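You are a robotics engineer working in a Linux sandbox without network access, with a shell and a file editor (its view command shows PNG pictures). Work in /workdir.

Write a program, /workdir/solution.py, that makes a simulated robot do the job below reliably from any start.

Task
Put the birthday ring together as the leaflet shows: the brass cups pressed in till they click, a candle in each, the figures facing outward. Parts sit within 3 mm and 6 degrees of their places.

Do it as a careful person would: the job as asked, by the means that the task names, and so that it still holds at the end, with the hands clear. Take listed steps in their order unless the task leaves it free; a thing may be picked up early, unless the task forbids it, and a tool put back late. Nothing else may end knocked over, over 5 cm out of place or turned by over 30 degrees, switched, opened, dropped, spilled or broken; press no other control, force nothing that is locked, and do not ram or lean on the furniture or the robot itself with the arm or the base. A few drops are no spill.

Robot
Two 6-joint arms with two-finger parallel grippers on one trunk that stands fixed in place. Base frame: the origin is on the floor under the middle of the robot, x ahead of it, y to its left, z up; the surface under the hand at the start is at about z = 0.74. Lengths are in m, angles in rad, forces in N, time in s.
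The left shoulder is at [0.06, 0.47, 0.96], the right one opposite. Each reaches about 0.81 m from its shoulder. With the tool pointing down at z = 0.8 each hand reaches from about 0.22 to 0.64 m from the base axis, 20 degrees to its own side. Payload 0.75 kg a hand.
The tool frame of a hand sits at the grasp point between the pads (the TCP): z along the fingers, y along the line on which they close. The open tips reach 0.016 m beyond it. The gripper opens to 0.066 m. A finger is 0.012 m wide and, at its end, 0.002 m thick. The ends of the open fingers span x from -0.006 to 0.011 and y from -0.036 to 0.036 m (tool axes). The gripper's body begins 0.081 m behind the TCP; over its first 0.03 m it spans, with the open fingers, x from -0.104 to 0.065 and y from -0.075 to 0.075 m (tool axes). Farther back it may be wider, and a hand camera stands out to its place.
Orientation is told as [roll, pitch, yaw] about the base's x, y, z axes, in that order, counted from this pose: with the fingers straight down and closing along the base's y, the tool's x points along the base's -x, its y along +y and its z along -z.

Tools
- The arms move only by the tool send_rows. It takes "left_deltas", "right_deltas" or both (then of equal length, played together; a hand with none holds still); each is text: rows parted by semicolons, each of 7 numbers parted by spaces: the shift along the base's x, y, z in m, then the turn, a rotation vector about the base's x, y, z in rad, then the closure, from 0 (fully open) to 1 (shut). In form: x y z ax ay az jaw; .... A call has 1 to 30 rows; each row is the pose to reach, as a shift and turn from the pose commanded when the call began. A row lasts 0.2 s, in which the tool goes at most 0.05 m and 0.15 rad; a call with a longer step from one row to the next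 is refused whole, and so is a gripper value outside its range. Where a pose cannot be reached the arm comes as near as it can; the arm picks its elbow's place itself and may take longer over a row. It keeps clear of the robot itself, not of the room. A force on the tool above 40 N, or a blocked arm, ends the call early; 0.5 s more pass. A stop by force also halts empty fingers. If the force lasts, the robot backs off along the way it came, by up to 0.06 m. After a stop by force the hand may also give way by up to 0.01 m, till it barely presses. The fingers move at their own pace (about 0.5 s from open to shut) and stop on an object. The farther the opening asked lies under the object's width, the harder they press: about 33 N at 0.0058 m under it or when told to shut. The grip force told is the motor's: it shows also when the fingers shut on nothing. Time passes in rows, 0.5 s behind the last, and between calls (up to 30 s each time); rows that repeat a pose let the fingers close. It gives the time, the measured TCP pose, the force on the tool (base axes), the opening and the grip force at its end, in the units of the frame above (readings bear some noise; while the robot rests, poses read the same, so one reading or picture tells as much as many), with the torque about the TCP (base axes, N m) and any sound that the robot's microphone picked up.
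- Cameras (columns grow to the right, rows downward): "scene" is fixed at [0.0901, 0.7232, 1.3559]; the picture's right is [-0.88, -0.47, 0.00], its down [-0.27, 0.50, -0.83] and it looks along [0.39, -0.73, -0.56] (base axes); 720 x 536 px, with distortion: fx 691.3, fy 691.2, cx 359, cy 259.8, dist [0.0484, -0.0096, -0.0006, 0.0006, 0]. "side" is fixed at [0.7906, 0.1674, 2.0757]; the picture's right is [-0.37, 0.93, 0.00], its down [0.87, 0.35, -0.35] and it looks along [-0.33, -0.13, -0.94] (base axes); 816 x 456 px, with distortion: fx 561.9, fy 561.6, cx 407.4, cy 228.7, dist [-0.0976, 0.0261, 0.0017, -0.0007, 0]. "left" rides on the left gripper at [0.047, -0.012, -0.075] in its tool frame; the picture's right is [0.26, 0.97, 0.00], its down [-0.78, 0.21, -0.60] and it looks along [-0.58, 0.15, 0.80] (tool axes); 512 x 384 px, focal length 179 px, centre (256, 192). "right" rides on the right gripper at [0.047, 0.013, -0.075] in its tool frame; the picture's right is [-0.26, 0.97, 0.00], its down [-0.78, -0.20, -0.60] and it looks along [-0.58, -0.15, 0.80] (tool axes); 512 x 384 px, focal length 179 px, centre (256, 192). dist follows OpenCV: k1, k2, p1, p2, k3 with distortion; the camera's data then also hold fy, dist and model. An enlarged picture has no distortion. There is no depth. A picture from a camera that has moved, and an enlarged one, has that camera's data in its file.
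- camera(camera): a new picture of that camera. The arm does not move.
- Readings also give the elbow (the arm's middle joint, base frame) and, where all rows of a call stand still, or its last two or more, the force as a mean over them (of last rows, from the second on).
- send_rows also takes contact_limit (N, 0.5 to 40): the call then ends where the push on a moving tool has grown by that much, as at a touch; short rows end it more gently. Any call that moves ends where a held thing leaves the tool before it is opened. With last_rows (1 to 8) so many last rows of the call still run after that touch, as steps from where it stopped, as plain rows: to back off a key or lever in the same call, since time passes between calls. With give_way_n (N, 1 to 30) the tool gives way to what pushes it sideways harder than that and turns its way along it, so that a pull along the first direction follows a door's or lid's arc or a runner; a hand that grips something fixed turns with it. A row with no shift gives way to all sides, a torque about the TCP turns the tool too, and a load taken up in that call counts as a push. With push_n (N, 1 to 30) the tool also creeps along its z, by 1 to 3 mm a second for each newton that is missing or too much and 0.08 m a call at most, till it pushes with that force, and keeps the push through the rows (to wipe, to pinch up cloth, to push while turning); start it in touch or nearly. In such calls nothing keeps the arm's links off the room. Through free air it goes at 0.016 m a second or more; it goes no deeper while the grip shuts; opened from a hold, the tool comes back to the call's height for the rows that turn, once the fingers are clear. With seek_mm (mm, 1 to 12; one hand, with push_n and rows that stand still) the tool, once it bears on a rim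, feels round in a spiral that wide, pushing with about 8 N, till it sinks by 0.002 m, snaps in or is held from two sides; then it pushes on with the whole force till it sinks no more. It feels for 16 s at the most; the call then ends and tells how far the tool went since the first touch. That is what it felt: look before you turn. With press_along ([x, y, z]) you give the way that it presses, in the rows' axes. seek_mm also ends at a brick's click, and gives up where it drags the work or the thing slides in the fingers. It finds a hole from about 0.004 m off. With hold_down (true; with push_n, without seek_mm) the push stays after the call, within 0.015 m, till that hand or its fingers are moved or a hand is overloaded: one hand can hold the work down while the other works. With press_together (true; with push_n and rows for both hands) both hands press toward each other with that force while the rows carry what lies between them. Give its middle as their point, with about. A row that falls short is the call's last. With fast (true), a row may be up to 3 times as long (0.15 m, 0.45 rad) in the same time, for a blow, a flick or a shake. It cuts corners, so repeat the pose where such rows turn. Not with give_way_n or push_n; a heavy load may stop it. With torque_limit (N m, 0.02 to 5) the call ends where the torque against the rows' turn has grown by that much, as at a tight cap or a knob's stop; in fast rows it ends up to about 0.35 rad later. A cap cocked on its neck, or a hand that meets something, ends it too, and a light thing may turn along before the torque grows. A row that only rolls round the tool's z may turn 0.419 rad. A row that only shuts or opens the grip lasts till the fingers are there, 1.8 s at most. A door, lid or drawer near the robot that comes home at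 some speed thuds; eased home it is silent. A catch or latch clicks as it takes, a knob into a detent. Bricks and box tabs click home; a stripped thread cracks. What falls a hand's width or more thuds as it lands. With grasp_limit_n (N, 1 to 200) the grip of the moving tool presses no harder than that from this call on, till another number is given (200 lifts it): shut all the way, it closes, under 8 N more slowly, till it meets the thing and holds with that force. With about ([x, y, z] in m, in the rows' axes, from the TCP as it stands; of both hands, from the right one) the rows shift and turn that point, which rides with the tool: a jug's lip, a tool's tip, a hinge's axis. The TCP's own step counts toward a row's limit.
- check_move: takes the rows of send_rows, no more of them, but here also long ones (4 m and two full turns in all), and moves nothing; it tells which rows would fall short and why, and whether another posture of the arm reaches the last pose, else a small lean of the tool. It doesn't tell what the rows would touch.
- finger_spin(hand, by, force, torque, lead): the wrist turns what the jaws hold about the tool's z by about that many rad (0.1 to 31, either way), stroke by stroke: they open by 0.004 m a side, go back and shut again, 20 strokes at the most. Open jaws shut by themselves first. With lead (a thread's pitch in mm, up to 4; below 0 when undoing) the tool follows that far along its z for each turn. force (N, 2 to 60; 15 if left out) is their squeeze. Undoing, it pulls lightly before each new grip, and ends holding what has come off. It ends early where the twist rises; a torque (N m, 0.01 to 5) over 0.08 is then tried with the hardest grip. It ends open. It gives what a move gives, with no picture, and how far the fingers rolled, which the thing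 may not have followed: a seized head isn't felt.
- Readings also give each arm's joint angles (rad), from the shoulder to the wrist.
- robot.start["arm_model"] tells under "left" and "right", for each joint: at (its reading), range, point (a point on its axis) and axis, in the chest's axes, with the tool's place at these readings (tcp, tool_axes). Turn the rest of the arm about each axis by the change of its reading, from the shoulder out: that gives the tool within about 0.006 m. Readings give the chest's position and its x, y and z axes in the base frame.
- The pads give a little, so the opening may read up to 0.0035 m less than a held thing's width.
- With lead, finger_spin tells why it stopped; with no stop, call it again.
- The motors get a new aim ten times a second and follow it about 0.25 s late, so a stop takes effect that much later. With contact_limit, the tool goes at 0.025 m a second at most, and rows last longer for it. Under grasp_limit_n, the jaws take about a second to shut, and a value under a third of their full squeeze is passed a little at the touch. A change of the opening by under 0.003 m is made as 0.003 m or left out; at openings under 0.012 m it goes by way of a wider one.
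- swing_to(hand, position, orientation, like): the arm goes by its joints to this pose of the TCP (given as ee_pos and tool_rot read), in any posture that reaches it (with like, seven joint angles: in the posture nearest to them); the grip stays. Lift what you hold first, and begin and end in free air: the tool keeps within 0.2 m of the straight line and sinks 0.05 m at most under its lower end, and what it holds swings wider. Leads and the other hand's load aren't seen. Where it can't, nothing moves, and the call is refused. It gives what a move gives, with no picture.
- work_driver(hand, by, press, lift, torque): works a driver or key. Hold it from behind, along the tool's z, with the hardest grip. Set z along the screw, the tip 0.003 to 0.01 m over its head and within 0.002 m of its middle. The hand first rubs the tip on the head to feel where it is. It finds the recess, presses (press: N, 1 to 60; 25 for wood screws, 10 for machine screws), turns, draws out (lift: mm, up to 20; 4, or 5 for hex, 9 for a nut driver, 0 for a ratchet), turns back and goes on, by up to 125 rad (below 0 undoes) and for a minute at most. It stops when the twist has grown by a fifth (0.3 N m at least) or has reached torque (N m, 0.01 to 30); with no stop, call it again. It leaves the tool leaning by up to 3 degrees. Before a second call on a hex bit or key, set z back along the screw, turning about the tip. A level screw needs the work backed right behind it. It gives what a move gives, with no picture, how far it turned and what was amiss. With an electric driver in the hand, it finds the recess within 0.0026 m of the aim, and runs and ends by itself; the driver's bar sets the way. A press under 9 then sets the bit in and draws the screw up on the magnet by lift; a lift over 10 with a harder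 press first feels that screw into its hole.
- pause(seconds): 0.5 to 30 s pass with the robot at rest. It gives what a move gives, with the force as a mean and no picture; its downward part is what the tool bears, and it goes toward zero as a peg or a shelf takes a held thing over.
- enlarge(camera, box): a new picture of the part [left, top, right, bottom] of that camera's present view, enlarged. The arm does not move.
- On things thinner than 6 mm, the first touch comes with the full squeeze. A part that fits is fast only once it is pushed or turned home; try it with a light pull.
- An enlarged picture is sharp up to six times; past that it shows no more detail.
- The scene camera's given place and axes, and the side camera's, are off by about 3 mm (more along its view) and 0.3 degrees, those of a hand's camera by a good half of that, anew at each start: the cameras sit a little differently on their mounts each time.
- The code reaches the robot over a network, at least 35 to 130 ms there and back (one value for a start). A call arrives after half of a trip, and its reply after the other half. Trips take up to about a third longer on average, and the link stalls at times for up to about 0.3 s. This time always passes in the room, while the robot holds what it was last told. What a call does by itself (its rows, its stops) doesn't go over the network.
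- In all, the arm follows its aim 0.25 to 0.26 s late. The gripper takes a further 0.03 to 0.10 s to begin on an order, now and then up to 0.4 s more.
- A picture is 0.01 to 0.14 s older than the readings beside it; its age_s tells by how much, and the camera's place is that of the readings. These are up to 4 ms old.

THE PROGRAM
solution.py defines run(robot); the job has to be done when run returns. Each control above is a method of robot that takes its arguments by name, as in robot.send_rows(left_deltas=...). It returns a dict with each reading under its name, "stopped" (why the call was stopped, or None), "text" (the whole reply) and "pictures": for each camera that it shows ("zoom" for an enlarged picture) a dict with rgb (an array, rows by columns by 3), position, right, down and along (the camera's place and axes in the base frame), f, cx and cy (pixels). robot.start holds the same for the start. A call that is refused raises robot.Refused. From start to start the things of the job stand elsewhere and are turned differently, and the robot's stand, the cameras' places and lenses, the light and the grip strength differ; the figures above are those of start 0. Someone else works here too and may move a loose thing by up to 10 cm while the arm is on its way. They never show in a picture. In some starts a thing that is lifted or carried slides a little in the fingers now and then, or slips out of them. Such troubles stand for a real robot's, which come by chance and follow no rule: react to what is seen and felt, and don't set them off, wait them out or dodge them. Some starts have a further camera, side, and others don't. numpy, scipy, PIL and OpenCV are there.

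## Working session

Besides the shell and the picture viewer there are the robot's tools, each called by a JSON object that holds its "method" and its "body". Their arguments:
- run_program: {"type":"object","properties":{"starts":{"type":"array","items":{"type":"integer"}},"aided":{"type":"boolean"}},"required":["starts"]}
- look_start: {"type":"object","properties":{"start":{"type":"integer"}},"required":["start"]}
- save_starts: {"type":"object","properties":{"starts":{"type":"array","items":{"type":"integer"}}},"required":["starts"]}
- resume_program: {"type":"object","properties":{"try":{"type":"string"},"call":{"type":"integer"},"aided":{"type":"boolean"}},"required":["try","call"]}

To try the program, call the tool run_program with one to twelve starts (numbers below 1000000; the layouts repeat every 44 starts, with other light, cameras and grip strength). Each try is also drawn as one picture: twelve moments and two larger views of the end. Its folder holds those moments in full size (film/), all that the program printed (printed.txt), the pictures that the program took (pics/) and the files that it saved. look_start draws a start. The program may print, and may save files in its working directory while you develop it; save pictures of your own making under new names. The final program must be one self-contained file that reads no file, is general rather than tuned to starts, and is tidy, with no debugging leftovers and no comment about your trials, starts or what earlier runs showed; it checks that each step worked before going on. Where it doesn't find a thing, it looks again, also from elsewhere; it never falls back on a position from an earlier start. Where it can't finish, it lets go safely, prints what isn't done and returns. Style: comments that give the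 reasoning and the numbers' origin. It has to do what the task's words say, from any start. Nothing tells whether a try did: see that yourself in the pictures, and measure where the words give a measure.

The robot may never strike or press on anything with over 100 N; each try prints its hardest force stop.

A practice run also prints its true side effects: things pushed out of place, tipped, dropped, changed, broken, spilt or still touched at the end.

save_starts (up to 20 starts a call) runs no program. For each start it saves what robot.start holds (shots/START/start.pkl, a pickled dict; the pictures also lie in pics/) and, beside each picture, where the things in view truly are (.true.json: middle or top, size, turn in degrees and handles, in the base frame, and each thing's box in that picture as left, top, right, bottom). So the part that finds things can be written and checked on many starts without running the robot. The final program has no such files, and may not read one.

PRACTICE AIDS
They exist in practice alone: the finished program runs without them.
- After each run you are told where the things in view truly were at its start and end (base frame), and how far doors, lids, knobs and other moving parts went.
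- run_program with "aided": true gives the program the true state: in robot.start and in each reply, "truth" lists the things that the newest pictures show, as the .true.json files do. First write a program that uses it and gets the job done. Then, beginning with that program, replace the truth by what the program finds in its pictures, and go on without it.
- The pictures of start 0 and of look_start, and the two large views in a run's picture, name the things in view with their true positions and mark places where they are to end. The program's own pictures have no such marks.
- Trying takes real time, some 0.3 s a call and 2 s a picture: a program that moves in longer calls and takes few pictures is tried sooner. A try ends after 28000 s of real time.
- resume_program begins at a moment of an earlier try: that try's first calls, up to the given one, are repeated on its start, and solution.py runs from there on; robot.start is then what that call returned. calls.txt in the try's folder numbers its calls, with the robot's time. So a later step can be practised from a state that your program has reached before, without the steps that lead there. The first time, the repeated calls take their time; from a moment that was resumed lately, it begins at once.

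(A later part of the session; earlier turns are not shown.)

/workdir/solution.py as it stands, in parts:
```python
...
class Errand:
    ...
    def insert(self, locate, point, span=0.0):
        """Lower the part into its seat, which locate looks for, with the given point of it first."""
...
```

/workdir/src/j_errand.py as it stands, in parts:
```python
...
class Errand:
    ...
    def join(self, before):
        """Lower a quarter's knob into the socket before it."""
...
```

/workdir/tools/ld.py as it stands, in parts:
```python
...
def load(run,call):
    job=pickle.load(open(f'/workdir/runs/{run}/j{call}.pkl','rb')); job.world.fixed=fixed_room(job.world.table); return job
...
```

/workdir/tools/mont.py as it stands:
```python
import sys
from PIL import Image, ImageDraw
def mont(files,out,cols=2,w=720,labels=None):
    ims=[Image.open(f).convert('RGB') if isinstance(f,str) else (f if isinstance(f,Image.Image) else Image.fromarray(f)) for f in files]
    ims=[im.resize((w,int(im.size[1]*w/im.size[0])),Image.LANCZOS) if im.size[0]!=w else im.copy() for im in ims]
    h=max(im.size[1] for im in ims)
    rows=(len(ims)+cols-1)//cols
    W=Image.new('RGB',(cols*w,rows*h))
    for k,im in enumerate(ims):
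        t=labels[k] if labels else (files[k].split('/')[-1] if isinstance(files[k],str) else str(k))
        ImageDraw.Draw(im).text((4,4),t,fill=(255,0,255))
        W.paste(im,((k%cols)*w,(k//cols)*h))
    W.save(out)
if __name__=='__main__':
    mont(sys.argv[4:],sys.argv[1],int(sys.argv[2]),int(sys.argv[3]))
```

{"method": "run_program", "body": {"starts": [220,222,223,224,225,226,227,228,229,231,233,234], "aided": false}}

```text
start 220: the program ran to its end; ended at 942 s after 616 calls; force stops 0; side effects: none; picture: runs/052_start220/film.png
truly, at the start (base frame, m): ring quarter middle [0.537, 0.026, 0.749], turned -174.0 degrees; ring quarter middle [0.508, 0.255, 0.749], turned -63.0 degrees; ring quarter middle [0.338, -0.029, 0.749], turned 105.0 degrees; ring quarter middle [0.32, 0.249, 0.749], turned 37.0 degrees; birthday candle middle [0.562, -0.109, 0.785], turned 180.0 degrees; birthday candle middle [0.562, -0.148, 0.785], turned 180.0 degrees; birthday candle middle [0.562, -0.187, 0.785], turned 180.0 degrees; birthday candle middle [0.562, -0.226, 0.785], turned 180.0 degrees; birthday candle middle [0.562, -0.265, 0.785], turned 180.0 degrees; heart figure middle [0.348, -0.146, 0.764], turned 26.0 degrees; flower figure middle [0.517, -0.357, 0.768], turned 3.0 degrees; five figure middle [0.476, -0.051, 0.771], turned -64.0 degrees; brass candle cup middle [0.44, 0.129, 0.752], turned 69.0 degrees; brass candle cup middle [0.364, 0.139, 0.752], turned -6.0 degrees; brass candle cup middle [0.271, -0.258, 0.752], turned 144.0 degrees; brass candle cup middle [0.371, -0.336, 0.752], turned -170.0 degrees
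truly, at the end (base frame, m): ring quarter middle [0.358, -0.078, 0.749], turned 179.0 degrees; ring quarter middle [0.433, -0.006, 0.749], turned -92.0 degrees; ring quarter middle [0.362, 0.069, 0.749], turned -1.0 degrees; ring quarter middle [0.286, -0.002, 0.749], turned 89.0 degrees; birthday candle middle [0.326, -0.08, 0.798], turned 127.0 degrees; birthday candle middle [0.434, -0.038, 0.798], turned 141.0 degrees; birthday candle middle [0.437, 0.026, 0.798], turned 161.0 degrees; birthday candle middle [0.33, 0.073, 0.798], turned -70.0 degrees; birthday candle middle [0.284, 0.029, 0.798], turned -147.0 degrees; heart figure middle [0.283, -0.033, 0.771], turned 111.0 degrees; flower figure middle [0.389, -0.08, 0.775], turned 22.0 degrees; five figure middle [0.393, 0.071, 0.778], turned 156.0 degrees; brass candle cup middle [0.435, -0.038, 0.761], turned -60.0 degrees; brass candle cup middle [0.437, 0.026, 0.761], turned 12.0 degrees; brass candle cup middle [0.326, -0.08, 0.761], turned 161.0 degrees; brass candle cup middle [0.284, 0.029, 0.761], turned -136.0 degrees

start 222: the program ran to its end; ended at 980 s after 637 calls; force stops 0; side effects: none; picture: runs/052_start222/film.png
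truly, at the start (base frame, m): ring quarter middle [0.488, 0.066, 0.749], turned 72.0 degrees; ring quarter middle [0.489, 0.255, 0.749], turned -99.0 degrees; ring quarter middle [0.261, 0.211, 0.749], turned -95.0 degrees; ring quarter middle [0.356, 0.298, 0.749], turned 87.0 degrees; birthday candle middle [0.513, -0.056, 0.785], turned 171.0 degrees; birthday candle middle [0.506, -0.095, 0.785], turned 171.0 degrees; birthday candle middle [0.5, -0.133, 0.785], turned 171.0 degrees; birthday candle middle [0.494, -0.172, 0.785], turned 171.0 degrees; birthday candle middle [0.488, -0.21, 0.785], turned 171.0 degrees; heart figure middle [0.233, -0.234, 0.764], turned 130.0 degrees; flower figure middle [0.3, 0.083, 0.768], turned 138.0 degrees; five figure middle [0.253, -0.061, 0.771], turned 129.0 degrees; brass candle cup middle [0.39, 0.141, 0.752], turned -30.0 degrees; brass candle cup middle [0.399, -0.017, 0.752], turned 20.0 degrees; brass candle cup middle [0.29, -0.236, 0.752], turned -57.0 degrees; brass candle cup middle [0.332, -0.102, 0.752], turned -81.0 degrees
truly, at the end (base frame, m): ring quarter middle [0.274, -0.035, 0.749], turned 149.0 degrees; ring quarter middle [0.375, -0.009, 0.749], turned -121.0 degrees; ring quarter middle [0.35, 0.092, 0.749], turned -31.0 degrees; ring quarter middle [0.249, 0.067, 0.749], turned 59.0 degrees; birthday candle middle [0.246, -0.02, 0.798], turned 177.0 degrees; birthday candle middle [0.361, -0.037, 0.798], turned 167.0 degrees; birthday candle middle [0.394, 0.017, 0.798], turned 146.0 degrees; birthday candle middle [0.325, 0.11, 0.798], turned -74.0 degrees; birthday candle middle [0.263, 0.095, 0.798], turned -154.0 degrees; heart figure middle [0.231, 0.041, 0.771], turned -98.0 degrees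; flower figure middle [0.3, -0.053, 0.775], turned 171.0 degrees; five figure middle [0.379, 0.078, 0.778], turned 127.0 degrees; brass candle cup middle [0.394, 0.016, 0.761], turned -51.0 degrees; brass candle cup middle [0.361, -0.038, 0.761], turned 29.0 degrees; brass candle cup middle [0.263, 0.095, 0.761], turned 175.0 degrees; brass candle cup middle [0.246, -0.021, 0.761], turned -120.0 degrees
Looking again, since the red quarter slipped out of the fingers.

start 223: the program ran to its end; ended at 888 s after 594 calls; force stops 0; side effects: none; picture: runs/052_start223/film.png
truly, at the start (base frame, m): ring quarter middle [0.523, -0.04, 0.749], turned 91.0 degrees; ring quarter middle [0.323, 0.094, 0.749], turned 120.0 degrees; ring quarter middle [0.39, -0.089, 0.749], turned 54.0 degrees; ring quarter middle [0.492, 0.131, 0.749], turned -54.0 degrees; birthday candle middle [0.574, -0.225, 0.785], turned -177.0 degrees; birthday candle middle [0.576, -0.264, 0.785], turned -177.0 degrees; birthday candle middle [0.578, -0.303, 0.785], turned -177.0 degrees; birthday candle middle [0.581, -0.342, 0.785], turned -177.0 degrees; birthday candle middle [0.583, -0.381, 0.785], turned -177.0 degrees; heart figure middle [0.564, -0.44, 0.764], turned 157.0 degrees; flower figure middle [0.316, -0.369, 0.768], turned 140.0 degrees; five figure middle [0.415, -0.277, 0.771], turned -6.0 degrees; brass candle cup middle [0.286, -0.096, 0.752], turned -163.0 degrees; brass candle cup middle [0.377, -0.329, 0.752], turned -102.0 degrees; brass candle cup middle [0.52, -0.373, 0.752], turned -84.0 degrees; brass candle cup middle [0.318, -0.244, 0.752], turned 51.0 degrees
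truly, at the end (base frame, m): ring quarter middle [0.361, 0.022, 0.749], turned -1.0 degrees; ring quarter middle [0.285, -0.051, 0.749], turned 89.0 degrees; ring quarter middle [0.357, -0.126, 0.749], turned 179.0 degrees; ring quarter middle [0.433, -0.053, 0.749], turned -91.0 degrees; birthday candle middle [0.392, 0.024, 0.798], turned -77.0 degrees; birthday candle middle [0.283, -0.019, 0.798], turned 176.0 degrees; birthday candle middle [0.282, -0.083, 0.798], turned 141.0 degrees; birthday candle middle [0.389, -0.128, 0.798], turned 134.0 degrees; birthday candle middle [0.435, -0.085, 0.798], turned -152.0 degrees; heart figure middle [0.436, -0.022, 0.771], turned 111.0 degrees; flower figure middle [0.329, 0.025, 0.775], turned 20.0 degrees; five figure middle [0.326, -0.128, 0.778], turned -24.0 degrees; brass candle cup middle [0.392, 0.024, 0.761], turned -34.0 degrees; brass candle cup middle [0.389, -0.129, 0.761], turned -105.0 degrees; brass candle cup middle [0.435, -0.085, 0.761], turned -50.0 degrees; brass candle cup middle [0.282, -0.083, 0.761], turned 65.0 degrees
Looking again, since the green quarter is not where it was.

start 224: the program ran to its end; ended at 858 s after 593 calls; force stops 2, the hardest at 42 N; side effects: none; picture: runs/052_start224/film.png
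truly, at the start (base frame, m): ring quarter middle [0.568, -0.118, 0.749], turned 86.0 degrees; ring quarter middle [0.463, 0.205, 0.749], turned -173.0 degrees; ring quarter middle [0.31, 0.024, 0.749], turned -99.0 degrees; ring quarter middle [0.503, 0.055, 0.749], turned 155.0 degrees; birthday candle middle [0.575, -0.254, 0.785], turned 180.0 degrees; birthday candle middle [0.575, -0.293, 0.785], turned 180.0 degrees; birthday candle middle [0.575, -0.332, 0.785], turned 180.0 degrees; birthday candle middle [0.575, -0.371, 0.785], turned 180.0 degrees; birthday candle middle [0.575, -0.41, 0.785], turned 180.0 degrees; heart figure middle [0.512, -0.411, 0.764], turned 19.0 degrees; flower figure middle [0.457, -0.09, 0.768], turned -27.0 degrees; five figure middle [0.524, -0.361, 0.771], turned 95.0 degrees; brass candle cup middle [0.289, -0.133, 0.752], turned -4.0 degrees; brass candle cup middle [0.363, -0.189, 0.752], turned 135.0 degrees; brass candle cup middle [0.355, -0.286, 0.752], turned 19.0 degrees; brass candle cup middle [0.487, -0.188, 0.752], turned 144.0 degrees
truly, at the end (base frame, m): ring quarter middle [0.393, -0.092, 0.749], turned -147.0 degrees; ring quarter middle [0.418, 0.011, 0.749], turned -59.0 degrees; ring quarter middle [0.317, 0.035, 0.749], turned 33.0 degrees; ring quarter middle [0.292, -0.068, 0.749], turned 121.0 degrees; birthday candle middle [0.368, -0.111, 0.798], turned 145.0 degrees; birthday candle middle [0.436, -0.015, 0.798], turned -83.0 degrees; birthday candle middle [0.404, 0.04, 0.798], turned -82.0 degrees; birthday candle middle [0.289, 0.02, 0.798], turned 158.0 degrees; birthday candle middle [0.274, -0.042, 0.798], turned -126.0 degrees; heart figure middle [0.306, -0.096, 0.771], turned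 144.0 degrees; flower figure middle [0.421, -0.077, 0.775], turned 55.0 degrees; five figure middle [0.342, 0.054, 0.778], turned -169.0 degrees; brass candle cup middle [0.289, 0.02, 0.761], turned 16.0 degrees; brass candle cup middle [0.368, -0.111, 0.761], turned 143.0 degrees; brass candle cup middle [0.274, -0.042, 0.761], turned 46.0 degrees; brass candle cup middle [0.403, 0.04, 0.761], turned -89.0 degrees
Looking again, since the green quarter is not where it was.

start 225: the program ran to its end; ended at 1016 s after 645 calls; force stops 1, the hardest at 40 N; side effects: none; picture: runs/052_start225/film.png
truly, at the start (base frame, m): ring quarter middle [0.539, 0.066, 0.749], turned -88.0 degrees; ring quarter middle [0.55, 0.373, 0.749], turned -177.0 degrees; ring quarter middle [0.339, 0.066, 0.749], turned 6.0 degrees; ring quarter middle [0.386, 0.228, 0.749], turned -114.0 degrees; birthday candle middle [0.544, -0.059, 0.785], turned -166.0 degrees; birthday candle middle [0.553, -0.097, 0.785], turned -166.0 degrees; birthday candle middle [0.562, -0.135, 0.785], turned -166.0 degrees; birthday candle middle [0.572, -0.173, 0.785], turned -166.0 degrees; birthday candle middle [0.581, -0.211, 0.785], turned -166.0 degrees; heart figure middle [0.314, -0.225, 0.764], turned -34.0 degrees; flower figure middle [0.538, 0.212, 0.768], turned 70.0 degrees; five figure middle [0.656, -0.218, 0.771], turned 66.0 degrees; brass candle cup middle [0.33, -0.139, 0.752], turned 41.0 degrees; brass candle cup middle [0.283, 0.158, 0.752], turned 93.0 degrees; brass candle cup middle [0.399, -0.069, 0.752], turned 8.0 degrees; brass candle cup middle [0.272, -0.108, 0.752], turned -110.0 degrees
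truly, at the end (base frame, m): ring quarter middle [0.275, 0.052, 0.749], turned 89.0 degrees; ring quarter middle [0.346, -0.023, 0.749], turned 179.0 degrees; ring quarter middle [0.422, 0.049, 0.749], turned -91.0 degrees; ring quarter middle [0.35, 0.124, 0.749], turned -1.0 degrees; birthday candle middle [0.273, 0.084, 0.798], turned -54.0 degrees; birthday candle middle [0.315, -0.025, 0.798], turned -84.0 degrees; birthday candle middle [0.378, -0.026, 0.798], turned -70.0 degrees; birthday candle middle [0.425, 0.081, 0.798], turned -87.0 degrees; birthday candle middle [0.382, 0.126, 0.798], turned -160.0 degrees; heart figure middle [0.319, 0.126, 0.771], turned 22.0 degrees; flower figure middle [0.271, 0.02, 0.775], turned 111.0 degrees; five figure middle [0.424, 0.017, 0.778], turned 66.0 degrees; brass candle cup middle [0.315, -0.025, 0.761], turned 59.0 degrees; brass candle cup middle [0.425, 0.08, 0.761], turned 105.0 degrees; brass candle cup middle [0.378, -0.026, 0.761], turned 31.0 degrees; brass candle cup middle [0.273, 0.083, 0.761], turned 104.0 degrees

start 226: the program ran to its end; ended at 821 s after 539 calls; force stops 0; side effects: none; picture: runs/052_start226/film.png
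truly, at the start (base frame, m): ring quarter middle [0.447, 0.096, 0.749], turned 159.0 degrees; ring quarter middle [0.461, 0.261, 0.749], turned 33.0 degrees; ring quarter middle [0.271, 0.007, 0.749], turned -62.0 degrees; ring quarter middle [0.287, 0.319, 0.749], turned 144.0 degrees; birthday candle middle [0.531, -0.083, 0.785], turned 168.0 degrees; birthday candle middle [0.523, -0.121, 0.785], turned 168.0 degrees; birthday candle middle [0.515, -0.159, 0.785], turned 168.0 degrees; birthday candle middle [0.507, -0.197, 0.785], turned 168.0 degrees; birthday candle middle [0.499, -0.235, 0.785], turned 168.0 degrees; heart figure middle [0.342, -0.258, 0.764], turned -23.0 degrees; flower figure middle [0.351, -0.152, 0.768], turned 74.0 degrees; five figure middle [0.375, -0.042, 0.771], turned -43.0 degrees; brass candle cup middle [0.268, 0.167, 0.752], turned -110.0 degrees; brass candle cup middle [0.259, -0.177, 0.752], turned 36.0 degrees; brass candle cup middle [0.224, -0.119, 0.752], turned 100.0 degrees; brass candle cup middle [0.447, -0.017, 0.752], turned -34.0 degrees
truly, at the end (base frame, m): ring quarter middle [0.385, 0.003, 0.749], turned -118.0 degrees; ring quarter middle [0.355, 0.103, 0.749], turned -28.0 degrees; ring quarter middle [0.254, 0.072, 0.749], turned 61.0 degrees; ring quarter middle [0.285, -0.027, 0.749], turned 152.0 degrees; birthday candle middle [0.373, -0.026, 0.798], turned 147.0 degrees; birthday candle middle [0.384, 0.091, 0.798], turned 161.0 degrees; birthday candle middle [0.328, 0.119, 0.798], turned -62.0 degrees; birthday candle middle [0.237, 0.046, 0.798], turned 175.0 degrees; birthday candle middle [0.256, -0.014, 0.798], turned -153.0 degrees; heart figure middle [0.312, -0.043, 0.771], turned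 -5.0 degrees; flower figure middle [0.402, 0.03, 0.775], turned -96.0 degrees; five figure middle [0.268, 0.101, 0.778], turned -141.0 degrees; brass candle cup middle [0.384, 0.091, 0.761], turned -116.0 degrees; brass candle cup middle [0.237, 0.046, 0.761], turned 104.0 degrees; brass candle cup middle [0.328, 0.12, 0.761], turned -58.0 degrees; brass candle cup middle [0.372, -0.026, 0.761], turned -69.0 degrees

start 227: the program ran to its end; ended at 800 s after 557 calls; force stops 1, the hardest at 40 N; side effects: none; picture: runs/052_start227/film.png
truly, at the start (base frame, m): ring quarter middle [0.536, -0.005, 0.749], turned 82.0 degrees; ring quarter middle [0.594, 0.185, 0.749], turned -99.0 degrees; ring quarter middle [0.361, 0.167, 0.749], turned -82.0 degrees; ring quarter middle [0.474, 0.174, 0.749], turned -93.0 degrees; birthday candle middle [0.632, -0.198, 0.785], turned 178.0 degrees; birthday candle middle [0.63, -0.237, 0.785], turned 178.0 degrees; birthday candle middle [0.629, -0.276, 0.785], turned 178.0 degrees; birthday candle middle [0.627, -0.315, 0.785], turned 178.0 degrees; birthday candle middle [0.626, -0.354, 0.785], turned 178.0 degrees; heart figure middle [0.568, -0.305, 0.764], turned 121.0 degrees; flower figure middle [0.545, -0.135, 0.768], turned 15.0 degrees; five figure middle [0.442, -0.27, 0.771], turned -47.0 degrees; brass candle cup middle [0.387, -0.055, 0.752], turned -79.0 degrees; brass candle cup middle [0.341, -0.209, 0.752], turned 79.0 degrees; brass candle cup middle [0.39, -0.268, 0.752], turned 9.0 degrees; brass candle cup middle [0.4, 0.046, 0.752], turned -15.0 degrees
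truly, at the end (base frame, m): ring quarter middle [0.412, -0.155, 0.749], turned -179.0 degrees; ring quarter middle [0.486, -0.081, 0.749], turned -91.0 degrees; ring quarter middle [0.413, -0.008, 0.749], turned 1.0 degrees; ring quarter middle [0.338, -0.082, 0.749], turned 90.0 degrees; birthday candle middle [0.38, -0.158, 0.798], turned 23.0 degrees; birthday candle middle [0.488, -0.112, 0.798], turned -101.0 degrees; birthday candle middle [0.489, -0.049, 0.798], turned -145.0 degrees; birthday candle middle [0.381, -0.006, 0.798], turned -83.0 degrees; birthday candle middle [0.336, -0.05, 0.798], turned -145.0 degrees; heart figure middle [0.336, -0.113, 0.771], turned -68.0 degrees; flower figure middle [0.443, -0.157, 0.775], turned 23.0 degrees; five figure middle [0.444, -0.005, 0.778], turned 158.0 degrees; brass candle cup middle [0.381, -0.006, 0.761], turned 4.0 degrees; brass candle cup middle [0.38, -0.158, 0.761], turned 70.0 degrees; brass candle cup middle [0.488, -0.113, 0.761], turned 17.0 degrees; brass candle cup middle [0.489, -0.05, 0.761], turned -16.0 degrees

start 228: the program ran to its end; ended at 877 s after 594 calls; force stops 0; side effects: none; picture: runs/052_start228/film.png
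truly, at the start (base frame, m): ring quarter middle [0.488, 0.204, 0.749], turned 93.0 degrees; ring quarter middle [0.545, 0.389, 0.749], turned 4.0 degrees; ring quarter middle [0.343, 0.243, 0.749], turned 179.0 degrees; ring quarter middle [0.308, 0.136, 0.749], turned -160.0 degrees; birthday candle middle [0.525, -0.054, 0.785], turned 180.0 degrees; birthday candle middle [0.525, -0.093, 0.785], turned 180.0 degrees; birthday candle middle [0.525, -0.132, 0.785], turned 180.0 degrees; birthday candle middle [0.525, -0.171, 0.785], turned 180.0 degrees; birthday candle middle [0.525, -0.21, 0.785], turned 180.0 degrees; heart figure middle [0.544, 0.013, 0.764], turned 6.0 degrees; flower figure middle [0.352, -0.103, 0.768], turned -29.0 degrees; five figure middle [0.224, -0.071, 0.771], turned 142.0 degrees; brass candle cup middle [0.453, 0.075, 0.752], turned 171.0 degrees; brass candle cup middle [0.31, -0.015, 0.752], turned 157.0 degrees; brass candle cup middle [0.674, -0.179, 0.752], turned -32.0 degrees; brass candle cup middle [0.37, 0.024, 0.752], turned 85.0 degrees
truly, at the end (base frame, m): ring quarter middle [0.244, 0.082, 0.749], turned 62.0 degrees; ring quarter middle [0.276, -0.017, 0.749], turned 152.0 degrees; ring quarter middle [0.375, 0.013, 0.749], turned -118.0 degrees; ring quarter middle [0.344, 0.113, 0.749], turned -28.0 degrees; birthday candle middle [0.257, 0.112, 0.798], turned 171.0 degrees; birthday candle middle [0.247, -0.004, 0.798], turned -171.0 degrees; birthday candle middle [0.303, -0.034, 0.798], turned 172.0 degrees; birthday candle middle [0.392, 0.04, 0.798], turned 145.0 degrees; birthday candle middle [0.373, 0.101, 0.798], turned -144.0 degrees; heart figure middle [0.318, 0.129, 0.771], turned -6.0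 degrees; flower figure middle [0.227, 0.056, 0.775], turned -96.0 degrees; five figure middle [0.363, -0.015, 0.778], turned 39.0 degrees; brass candle cup middle [0.302, -0.034, 0.761], turned 153.0 degrees; brass candle cup middle [0.392, 0.04, 0.761], turned -161.0 degrees; brass candle cup middle [0.373, 0.1, 0.761], turned 17.0 degrees; brass candle cup middle [0.257, 0.111, 0.761], turned 64.0 degrees
Looking again, since the cup is not where it was.

start 229: the program ran to its end; ended at 852 s after 571 calls; force stops 0; side effects: none; picture: runs/052_start229/film.png
truly, at the start (base frame, m): ring quarter middle [0.469, -0.008, 0.749], turned -79.0 degrees; ring quarter middle [0.471, 0.202, 0.749], turned 100.0 degrees; ring quarter middle [0.311, 0.176, 0.749], turned -173.0 degrees; ring quarter middle [0.329, 0.025, 0.749], turned 172.0 degrees; birthday candle middle [0.515, -0.153, 0.785], turned 180.0 degrees; birthday candle middle [0.515, -0.192, 0.785], turned 180.0 degrees; birthday candle middle [0.514, -0.231, 0.785], turned 180.0 degrees; birthday candle middle [0.514, -0.27, 0.785], turned 180.0 degrees; birthday candle middle [0.514, -0.309, 0.785], turned 180.0 degrees; heart figure middle [0.324, -0.302, 0.764], turned -12.0 degrees; flower figure middle [0.318, -0.068, 0.768], turned 75.0 degrees; five figure middle [0.328, -0.249, 0.771], turned -169.0 degrees; brass candle cup middle [0.229, -0.267, 0.752], turned -141.0 degrees; brass candle cup middle [0.42, -0.361, 0.752], turned 17.0 degrees; brass candle cup middle [0.344, -0.193, 0.752], turned 0.0 degrees; brass candle cup middle [0.716, -0.271, 0.752], turned -49.0 degrees
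truly, at the end (base frame, m): ring quarter middle [0.396, -0.047, 0.749], turned -120.0 degrees; ring quarter middle [0.369, 0.054, 0.749], turned -30.0 degrees; ring quarter middle [0.268, 0.027, 0.749], turned 60.0 degrees; ring quarter middle [0.295, -0.074, 0.749], turned 150.0 degrees; birthday candle middle [0.383, -0.076, 0.798], turned 143.0 degrees; birthday candle middle [0.398, 0.041, 0.798], turned -68.0 degrees; birthday candle middle [0.343, 0.072, 0.798], turned -54.0 degrees; birthday candle middle [0.25, 0.001, 0.798], turned 155.0 degrees; birthday candle middle [0.267, -0.061, 0.798], turned -132.0 degrees; heart figure middle [0.321, -0.092, 0.771], turned -7.0 degrees; flower figure middle [0.414, -0.021, 0.775], turned 83.0 degrees; five figure middle [0.281, 0.056, 0.778], turned -142.0 degrees; brass candle cup middle [0.343, 0.072, 0.761], turned 152.0 degrees; brass candle cup middle [0.25, 0.001, 0.761], turned 158.0 degrees; brass candle cup middle [0.382, -0.076, 0.761], turned -15.0 degrees; brass candle cup middle [0.266, -0.06, 0.761], turned 97.0 degrees

start 231: the program ran to its end; ended at 868 s after 570 calls; force stops 0; side effects: none; picture: runs/052_start231/film.png
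truly, at the start (base frame, m): ring quarter middle [0.46, -0.073, 0.749], turned -10.0 degrees; ring quarter middle [0.502, 0.21, 0.749], turned -75.0 degrees; ring quarter middle [0.273, 0.176, 0.749], turned -74.0 degrees; ring quarter middle [0.374, 0.106, 0.749], turned -91.0 degrees; birthday candle middle [0.525, -0.204, 0.785], turned 180.0 degrees; birthday candle middle [0.525, -0.243, 0.785], turned 180.0 degrees; birthday candle middle [0.525, -0.282, 0.785], turned 180.0 degrees; birthday candle middle [0.525, -0.321, 0.785], turned 180.0 degrees; birthday candle middle [0.525, -0.36, 0.785], turned 180.0 degrees; heart figure middle [0.467, -0.332, 0.764], turned 97.0 degrees; flower figure middle [0.307, -0.124, 0.768], turned -14.0 degrees; five figure middle [0.233, -0.195, 0.771], turned -76.0 degrees; brass candle cup middle [0.369, -0.22, 0.752], turned 5.0 degrees; brass candle cup middle [0.298, -0.176, 0.752], turned -177.0 degrees; brass candle cup middle [0.472, -0.243, 0.752], turned -43.0 degrees; brass candle cup middle [0.452, -0.148, 0.752], turned -88.0 degrees
truly, at the end (base frame, m): ring quarter middle [0.285, -0.007, 0.749], turned 91.0 degrees; ring quarter middle [0.359, -0.08, 0.749], turned -179.0 degrees; ring quarter middle [0.433, -0.005, 0.749], turned -90.0 degrees; ring quarter middle [0.358, 0.068, 0.749], turned 1.0 degrees; birthday candle middle [0.282, 0.024, 0.798], turned 161.0 degrees; birthday candle middle [0.328, -0.083, 0.798], turned 142.0 degrees; birthday candle middle [0.391, -0.081, 0.798], turned 144.0 degrees; birthday candle middle [0.435, 0.027, 0.798], turned -69.0 degrees; birthday candle middle [0.39, 0.072, 0.798], turned -143.0 degrees; heart figure middle [0.326, 0.07, 0.771], turned -156.0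 degrees; flower figure middle [0.283, -0.039, 0.775], turned -67.0 degrees; five figure middle [0.435, -0.036, 0.778], turned 68.0 degrees; brass candle cup middle [0.391, -0.081, 0.761], turned 45.0 degrees; brass candle cup middle [0.282, 0.024, 0.761], turned -176.0 degrees; brass candle cup middle [0.435, 0.027, 0.761], turned 31.0 degrees; brass candle cup middle [0.328, -0.083, 0.761], turned -83.0 degrees

start 233: the program ran to its end; ended at 1012 s after 673 calls; force stops 0; side effects: none; picture: runs/052_start233/film.png
truly, at the start (base frame, m): ring quarter middle [0.579, 0.114, 0.749], turned 104.0 degrees; ring quarter middle [0.445, 0.025, 0.749], turned 125.0 degrees; ring quarter middle [0.36, 0.299, 0.749], turned -92.0 degrees; ring quarter middle [0.5, 0.348, 0.749], turned -95.0 degrees; birthday candle middle [0.605, -0.118, 0.785], turned 177.0 degrees; birthday candle middle [0.603, -0.157, 0.785], turned 177.0 degrees; birthday candle middle [0.602, -0.196, 0.785], turned 177.0 degrees; birthday candle middle [0.6, -0.235, 0.785], turned 177.0 degrees; birthday candle middle [0.598, -0.274, 0.785], turned 177.0 degrees; heart figure middle [0.376, -0.265, 0.764], turned -151.0 degrees; flower figure middle [0.444, -0.234, 0.768], turned 112.0 degrees; five figure middle [0.382, -0.19, 0.771], turned 74.0 degrees; brass candle cup middle [0.434, -0.294, 0.752], turned -131.0 degrees; brass candle cup middle [0.453, -0.084, 0.752], turned -174.0 degrees; brass candle cup middle [0.33, 0.038, 0.752], turned -81.0 degrees; brass candle cup middle [0.384, -0.1, 0.752], turned -110.0 degrees
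truly, at the end (base frame, m): ring quarter middle [0.331, -0.008, 0.749], turned 92.0 degrees; ring quarter middle [0.409, -0.078, 0.749], turned -176.0 degrees; ring quarter middle [0.479, 0.001, 0.749], turned -88.0 degrees; ring quarter middle [0.402, 0.07, 0.749], turned 4.0 degrees; birthday candle middle [0.328, 0.023, 0.798], turned -40.0 degrees; birthday candle middle [0.378, -0.082, 0.798], turned 6.0 degrees; birthday candle middle [0.44, -0.078, 0.798], turned 130.0 degrees; birthday candle middle [0.481, 0.033, 0.798], turned -98.0 degrees; birthday candle middle [0.433, 0.075, 0.798], turned -136.0 degrees; heart figure middle [0.37, 0.071, 0.771], turned 26.0 degrees; flower figure middle [0.33, -0.04, 0.775], turned 115.0 degrees; five figure middle [0.483, -0.03, 0.778], turned 70.0 degrees; brass candle cup middle [0.44, -0.078, 0.761], turned -132.0 degrees; brass candle cup middle [0.377, -0.082, 0.761], turned -131.0 degrees; brass candle cup middle [0.433, 0.075, 0.761], turned -177.0 degrees; brass candle cup middle [0.328, 0.023, 0.761], turned -118.0 degrees
Looking again, since the cup is not where it was.

start 234: the program ran to its end; ended at 887 s after 600 calls; force stops 1, the hardest at 40 N; side effects: none; picture: runs/052_start234/film.png
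truly, at the start (base frame, m): ring quarter middle [0.561, 0.022, 0.749], turned -3.0 degrees; ring quarter middle [0.586, 0.234, 0.749], turned 102.0 degrees; ring quarter middle [0.36, 0.163, 0.749], turned -121.0 degrees; ring quarter middle [0.485, 0.254, 0.749], turned -86.0 degrees; birthday candle middle [0.585, -0.115, 0.785], turned -168.0 degrees; birthday candle middle [0.593, -0.153, 0.785], turned -168.0 degrees; birthday candle middle [0.601, -0.191, 0.785], turned -168.0 degrees; birthday candle middle [0.61, -0.23, 0.785], turned -168.0 degrees; birthday candle middle [0.618, -0.268, 0.785], turned -168.0 degrees; heart figure middle [0.335, -0.087, 0.764], turned 87.0 degrees; flower figure middle [0.444, -0.038, 0.768], turned -165.0 degrees; five figure middle [0.434, -0.225, 0.771], turned -43.0 degrees; brass candle cup middle [0.459, -0.284, 0.752], turned -75.0 degrees; brass candle cup middle [0.391, -0.312, 0.752], turned -17.0 degrees; brass candle cup middle [0.563, 0.117, 0.752], turned -138.0 degrees; brass candle cup middle [0.34, -0.216, 0.752], turned 168.0 degrees
truly, at the end (base frame, m): ring quarter middle [0.362, 0.003, 0.749], turned 28.0 degrees; ring quarter middle [0.333, -0.097, 0.749], turned 119.0 degrees; ring quarter middle [0.433, -0.127, 0.749], turned -152.0 degrees; ring quarter middle [0.463, -0.028, 0.749], turned -62.0 degrees; birthday candle middle [0.39, 0.02, 0.798], turned -50.0 degrees; birthday candle middle [0.316, -0.07, 0.798], turned -104.0 degrees; birthday candle middle [0.345, -0.126, 0.798], turned -100.0 degrees; birthday candle middle [0.462, -0.114, 0.798], turned -100.0 degrees; birthday candle middle [0.481, -0.054, 0.798], turned -131.0 degrees; heart figure middle [0.451, 0.001, 0.771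], turned -39.0 degrees; flower figure middle [0.333, -0.009, 0.775], turned -130.0 degrees; five figure middle [0.406, -0.144, 0.778], turned 6.0 degrees; brass candle cup middle [0.462, -0.114, 0.761], turned -12.0 degrees; brass candle cup middle [0.346, -0.126, 0.761], turned 21.0 degrees; brass candle cup middle [0.389, 0.02, 0.761], turned -101.0 degrees; brass candle cup middle [0.315, -0.07, 0.761], turned -174.0 degrees
```

```bash
cd /workdir; cat > /tmp/w/ends.py <<'EOF'
import numpy as np
# blue green yellow red (x y yaw) | five candles (x y) | heart flower five (x y yaw), mm and degrees, from the run's reply
D={220:"358 -78 179 433 -6 -92 362 69 -1 286 -2 89|326 -80 434 -38 437 26 330 73 284 29|283 -33 111 389 -80 22 393 71 156",
222:"274 -35 149 375 -9 -121 350 92 -31 249 67 59|246 -20 361 -37 394 17 325 110 263 95|231 41 -98 300 -53 171 379 78 127",
223:"361 22 -1 285 -51 89 357 -126 179 433 -53 -91|392 24 283 -19 282 -83 389 -128 435 -85|436 -22 111 329 25 20 326 -128 -24",
224:"393 -92 -147 418 11 -59 317 35 33 292 -68 121|368 -111 436 -15 404 40 289 20 274 -42|306 -96 144 421 -77 55 342 54 -169",
225:"275 52 89 346 -23 179 422 49 -91 350 124 -1|273 84 315 -25 378 -26 425 81 382 126|319 126 22 271 20 111 424 17 66",
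226:"385 3 -118 355 103 -28 254 72 61 285 -27 152|373 -26 384 91 328 119 237 46 256 -14|312 -43 -5 402 30 -96 268 101 -141",
227:"412 -155 -179 486 -81 -91 413 -8 1 338 -82 90|380 -158 488 -112 489 -49 381 -6 336 -50|336 -113 -68 443 -157 23 444 -5 158",
228:"244 82 62 276 -17 152 375 13 -118 344 113 -28|257 112 247 -4 303 -34 392 40 373 101|318 129 -6 227 56 -96 363 -15 39",
229:"396 -47 -120 369 54 -30 268 27 60 295 -74 150|383 -76 398 41 343 72 250 1 267 -61|321 -92 -7 414 -21 83 281 56 -142",
231:"285 -7 91 359 -80 -179 433 -5 -90 358 68 1|282 24 328 -83 391 -81 435 27 390 72|326 70 -156 283 -39 -67 435 -36 68",
233:"331 -8 92 409 -78 -176 479 1 -88 402 70 4|328 23 378 -82 440 -78 481 33 433 75|370 71 26 330 -40 115 483 -30 70",
234:"362 3 28 333 -97 119 433 -127 -152 463 -28 -62|390 20 316 -70 345 -126 462 -114 481 -54|451 1 -39 333 -9 -130 406 -144 6"}
w=lambda a,m=360:(a+m/2)%m-m/2
for s,t in D.items():
    q,c,f=[np.array(x.split(),float) for x in t.split('|')]; q=q.reshape(4,3); c=c.reshape(5,2); f=f.reshape(3,3)
    m=q[:,:2].mean(0); y0=q[0,2]+w(q[:,2]-q[0,2]-90*np.arange(4)).mean()
    at=lambda r,a:m+r*np.array([np.cos(np.radians(y0+90+a)),np.sin(np.radians(y0+90+a))])
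    d=[np.hypot(*(q[i,:2]-at(73.8,90*i))) for i in range(4)]+[min(np.hypot(*(p-at(82,a))) for p in c) for a in (-22.5,67.5,112.5,202.5,247.5)]
    d+=[np.hypot(*(p[:2]-at(82,a))) for p,a in zip(f,(292.5,22.5,157.5))]
    a=list(w(q[:,2]-y0-90*np.arange(4)))+[w(f[0,2]-y0-292.5,180),w(f[1,2]-y0-22.5,180),w(f[2,2]-y0-337.5)]
    print(s,'worst %.1f mm, %.1f deg'%(max(d),np.abs(a).max()))
EOF
python3 /tmp/w/ends.py; rm -f /tmp/ends.png; python3 - <<'EOF'
import sys,glob; sys.path.insert(0,'tools')
from mont import mont
from PIL import Image
ims=[];labs=[]
for s in (220,222,223,224,225,226,227,228,229,231,233,234):
    im=Image.open(sorted(glob.glob(f'runs/052_start{s}/film/*.png'))[-1]); w,h=im.size
    ims.append(im.crop((int(w*.28),int(h*.22),int(w*.78),int(h*.8)))); labs.append(str(s))
mont(ims,'/tmp/ends.png',4,370,labs)
EOF
cmp solution.py runs/052_start234/solution.py && echo "solution.py is the file that was run"
```

```text
220 worst 1.1 mm, 0.8 deg
222 worst 1.2 mm, 0.5 deg
223 worst 1.2 mm, 1.5 deg
224 worst 2.2 mm, 1.5 deg
225 worst 1.1 mm, 0.5 deg
226 worst 1.6 mm, 0.8 deg
227 worst 1.4 mm, 1.2 deg
228 worst 1.2 mm, 0.5 deg
229 worst 1.4 mm, 0.5 deg
231 worst 2.0 mm, 0.8 deg
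233 worst 2.3 mm, 1.0 deg
234 worst 1.9 mm, 0.8 deg
solution.py is the file that was run
```

View /tmp/ends.png

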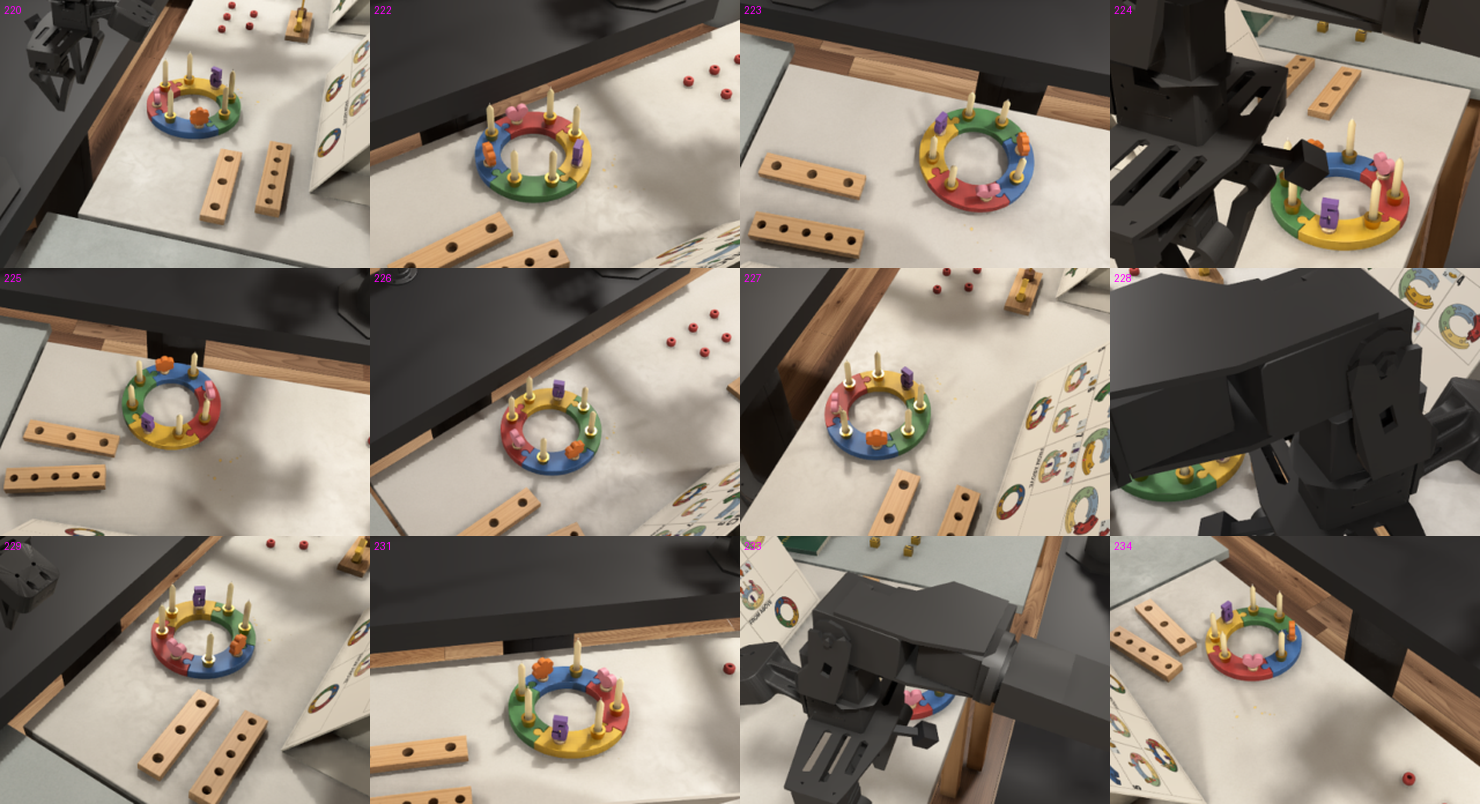

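```bash
cd /workdir
cat >> /tmp/w/ends.py <<'EOF'
print('in the frame of the blue quarter / of the quarter before')
R=lambda a:np.array([[np.cos(a),-np.sin(a)],[np.sin(a),np.cos(a)]])
for s,t in D.items():
    q,c,f=[np.array(x.split(),float) for x in t.split('|')]; q=q.reshape(4,3); c=c.reshape(5,2); f=f.reshape(3,3)
    holes=np.array([[c[0],f[1,:2]],[c[1],c[2]],[f[2,:2],c[3]],[c[4],f[0,:2]]]); P=[]
    for i in range(4):
        d=holes[i,0]-holes[i,1]; y=np.radians(q[i,2]+w(np.degrees(np.arctan2(d[1],d[0]))-q[i,2])/2)
        P.append((np.mean([q[i,:2]+R(y)@[0,2],holes[i,0]-R(y)@[31.4,0],holes[i,1]+R(y)@[31.4,0]],0),y))
    def err(i,j):
        k=R(np.pi/2*(j-i)); e=[]
        for p in ([31.4,0],[0,0],[-31.4,0]):
            e.append(np.hypot(*(R(-P[i][1])@(P[j][0]+R(P[j][1])@p-P[i][0])-(k@(np.array(p)+[0,75.8])-[0,75.8]))))
        return e
    print(s,'%.1f'%max(max(err(0,j)) for j in (1,2,3)),' '.join('%.1f'%err(i,(i+1)%4)[1] for i in range(4)),'skew %.1f'%np.mean([w(np.degrees(P[i+1][1]-P[i][1])-90)*(-1)**i for i in range(3)]))
EOF
python3 /tmp/w/ends.py | tail -13; python3 -c "
import json,glob
print(json.dumps(json.load(open(glob.glob('/workdir/shots/3/pics/*scene*.true.json')[0])))[:420])"
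```

```text
in the frame of the blue quarter / of the quarter before
220 2.8 1.7 1.5 0.5 1.1 skew -0.8
222 1.0 1.0 0.2 0.7 0.7 skew -0.1
223 1.3 1.2 0.1 1.6 0.6 skew -0.3
224 4.9 3.3 2.2 3.2 1.4 skew -2.2
225 1.0 0.3 1.0 0.5 1.9 skew 0.3
226 1.8 0.8 1.8 2.7 1.6 skew 1.3
227 3.5 2.2 2.3 2.4 0.2 skew -1.6
228 1.8 1.8 0.3 0.4 1.4 skew 0.1
229 1.7 1.2 1.2 1.2 0.7 skew -0.1
231 1.4 0.4 1.8 1.3 1.4 skew 1.1
233 4.8 2.4 2.2 2.6 2.1 skew 1.9
234 2.8 1.9 0.6 0.5 1.9 skew 0.3
{"time_s": 0.0, "things": [{"name": "ring quarter", "centre": [0.523, -0.04, 0.749], "size": [0.148, 0.062, 0.018], "yaw": 91.0, "tilt": 0, "foot_top_z": [0.74, 0.758], "box": [422, 308, 513, 361]}, {"name": "ring quarter", "centre": [0.323, 0.094, 0.749], "size": [0.148, 0.062, 0.018], "yaw": 120.0, "tilt": 0, "foot_top_z": [0.74, 0.758], "box": [444, 192, 500, 248]}, {"name": "ring quarter", "centre": [0.39, -0.089
```

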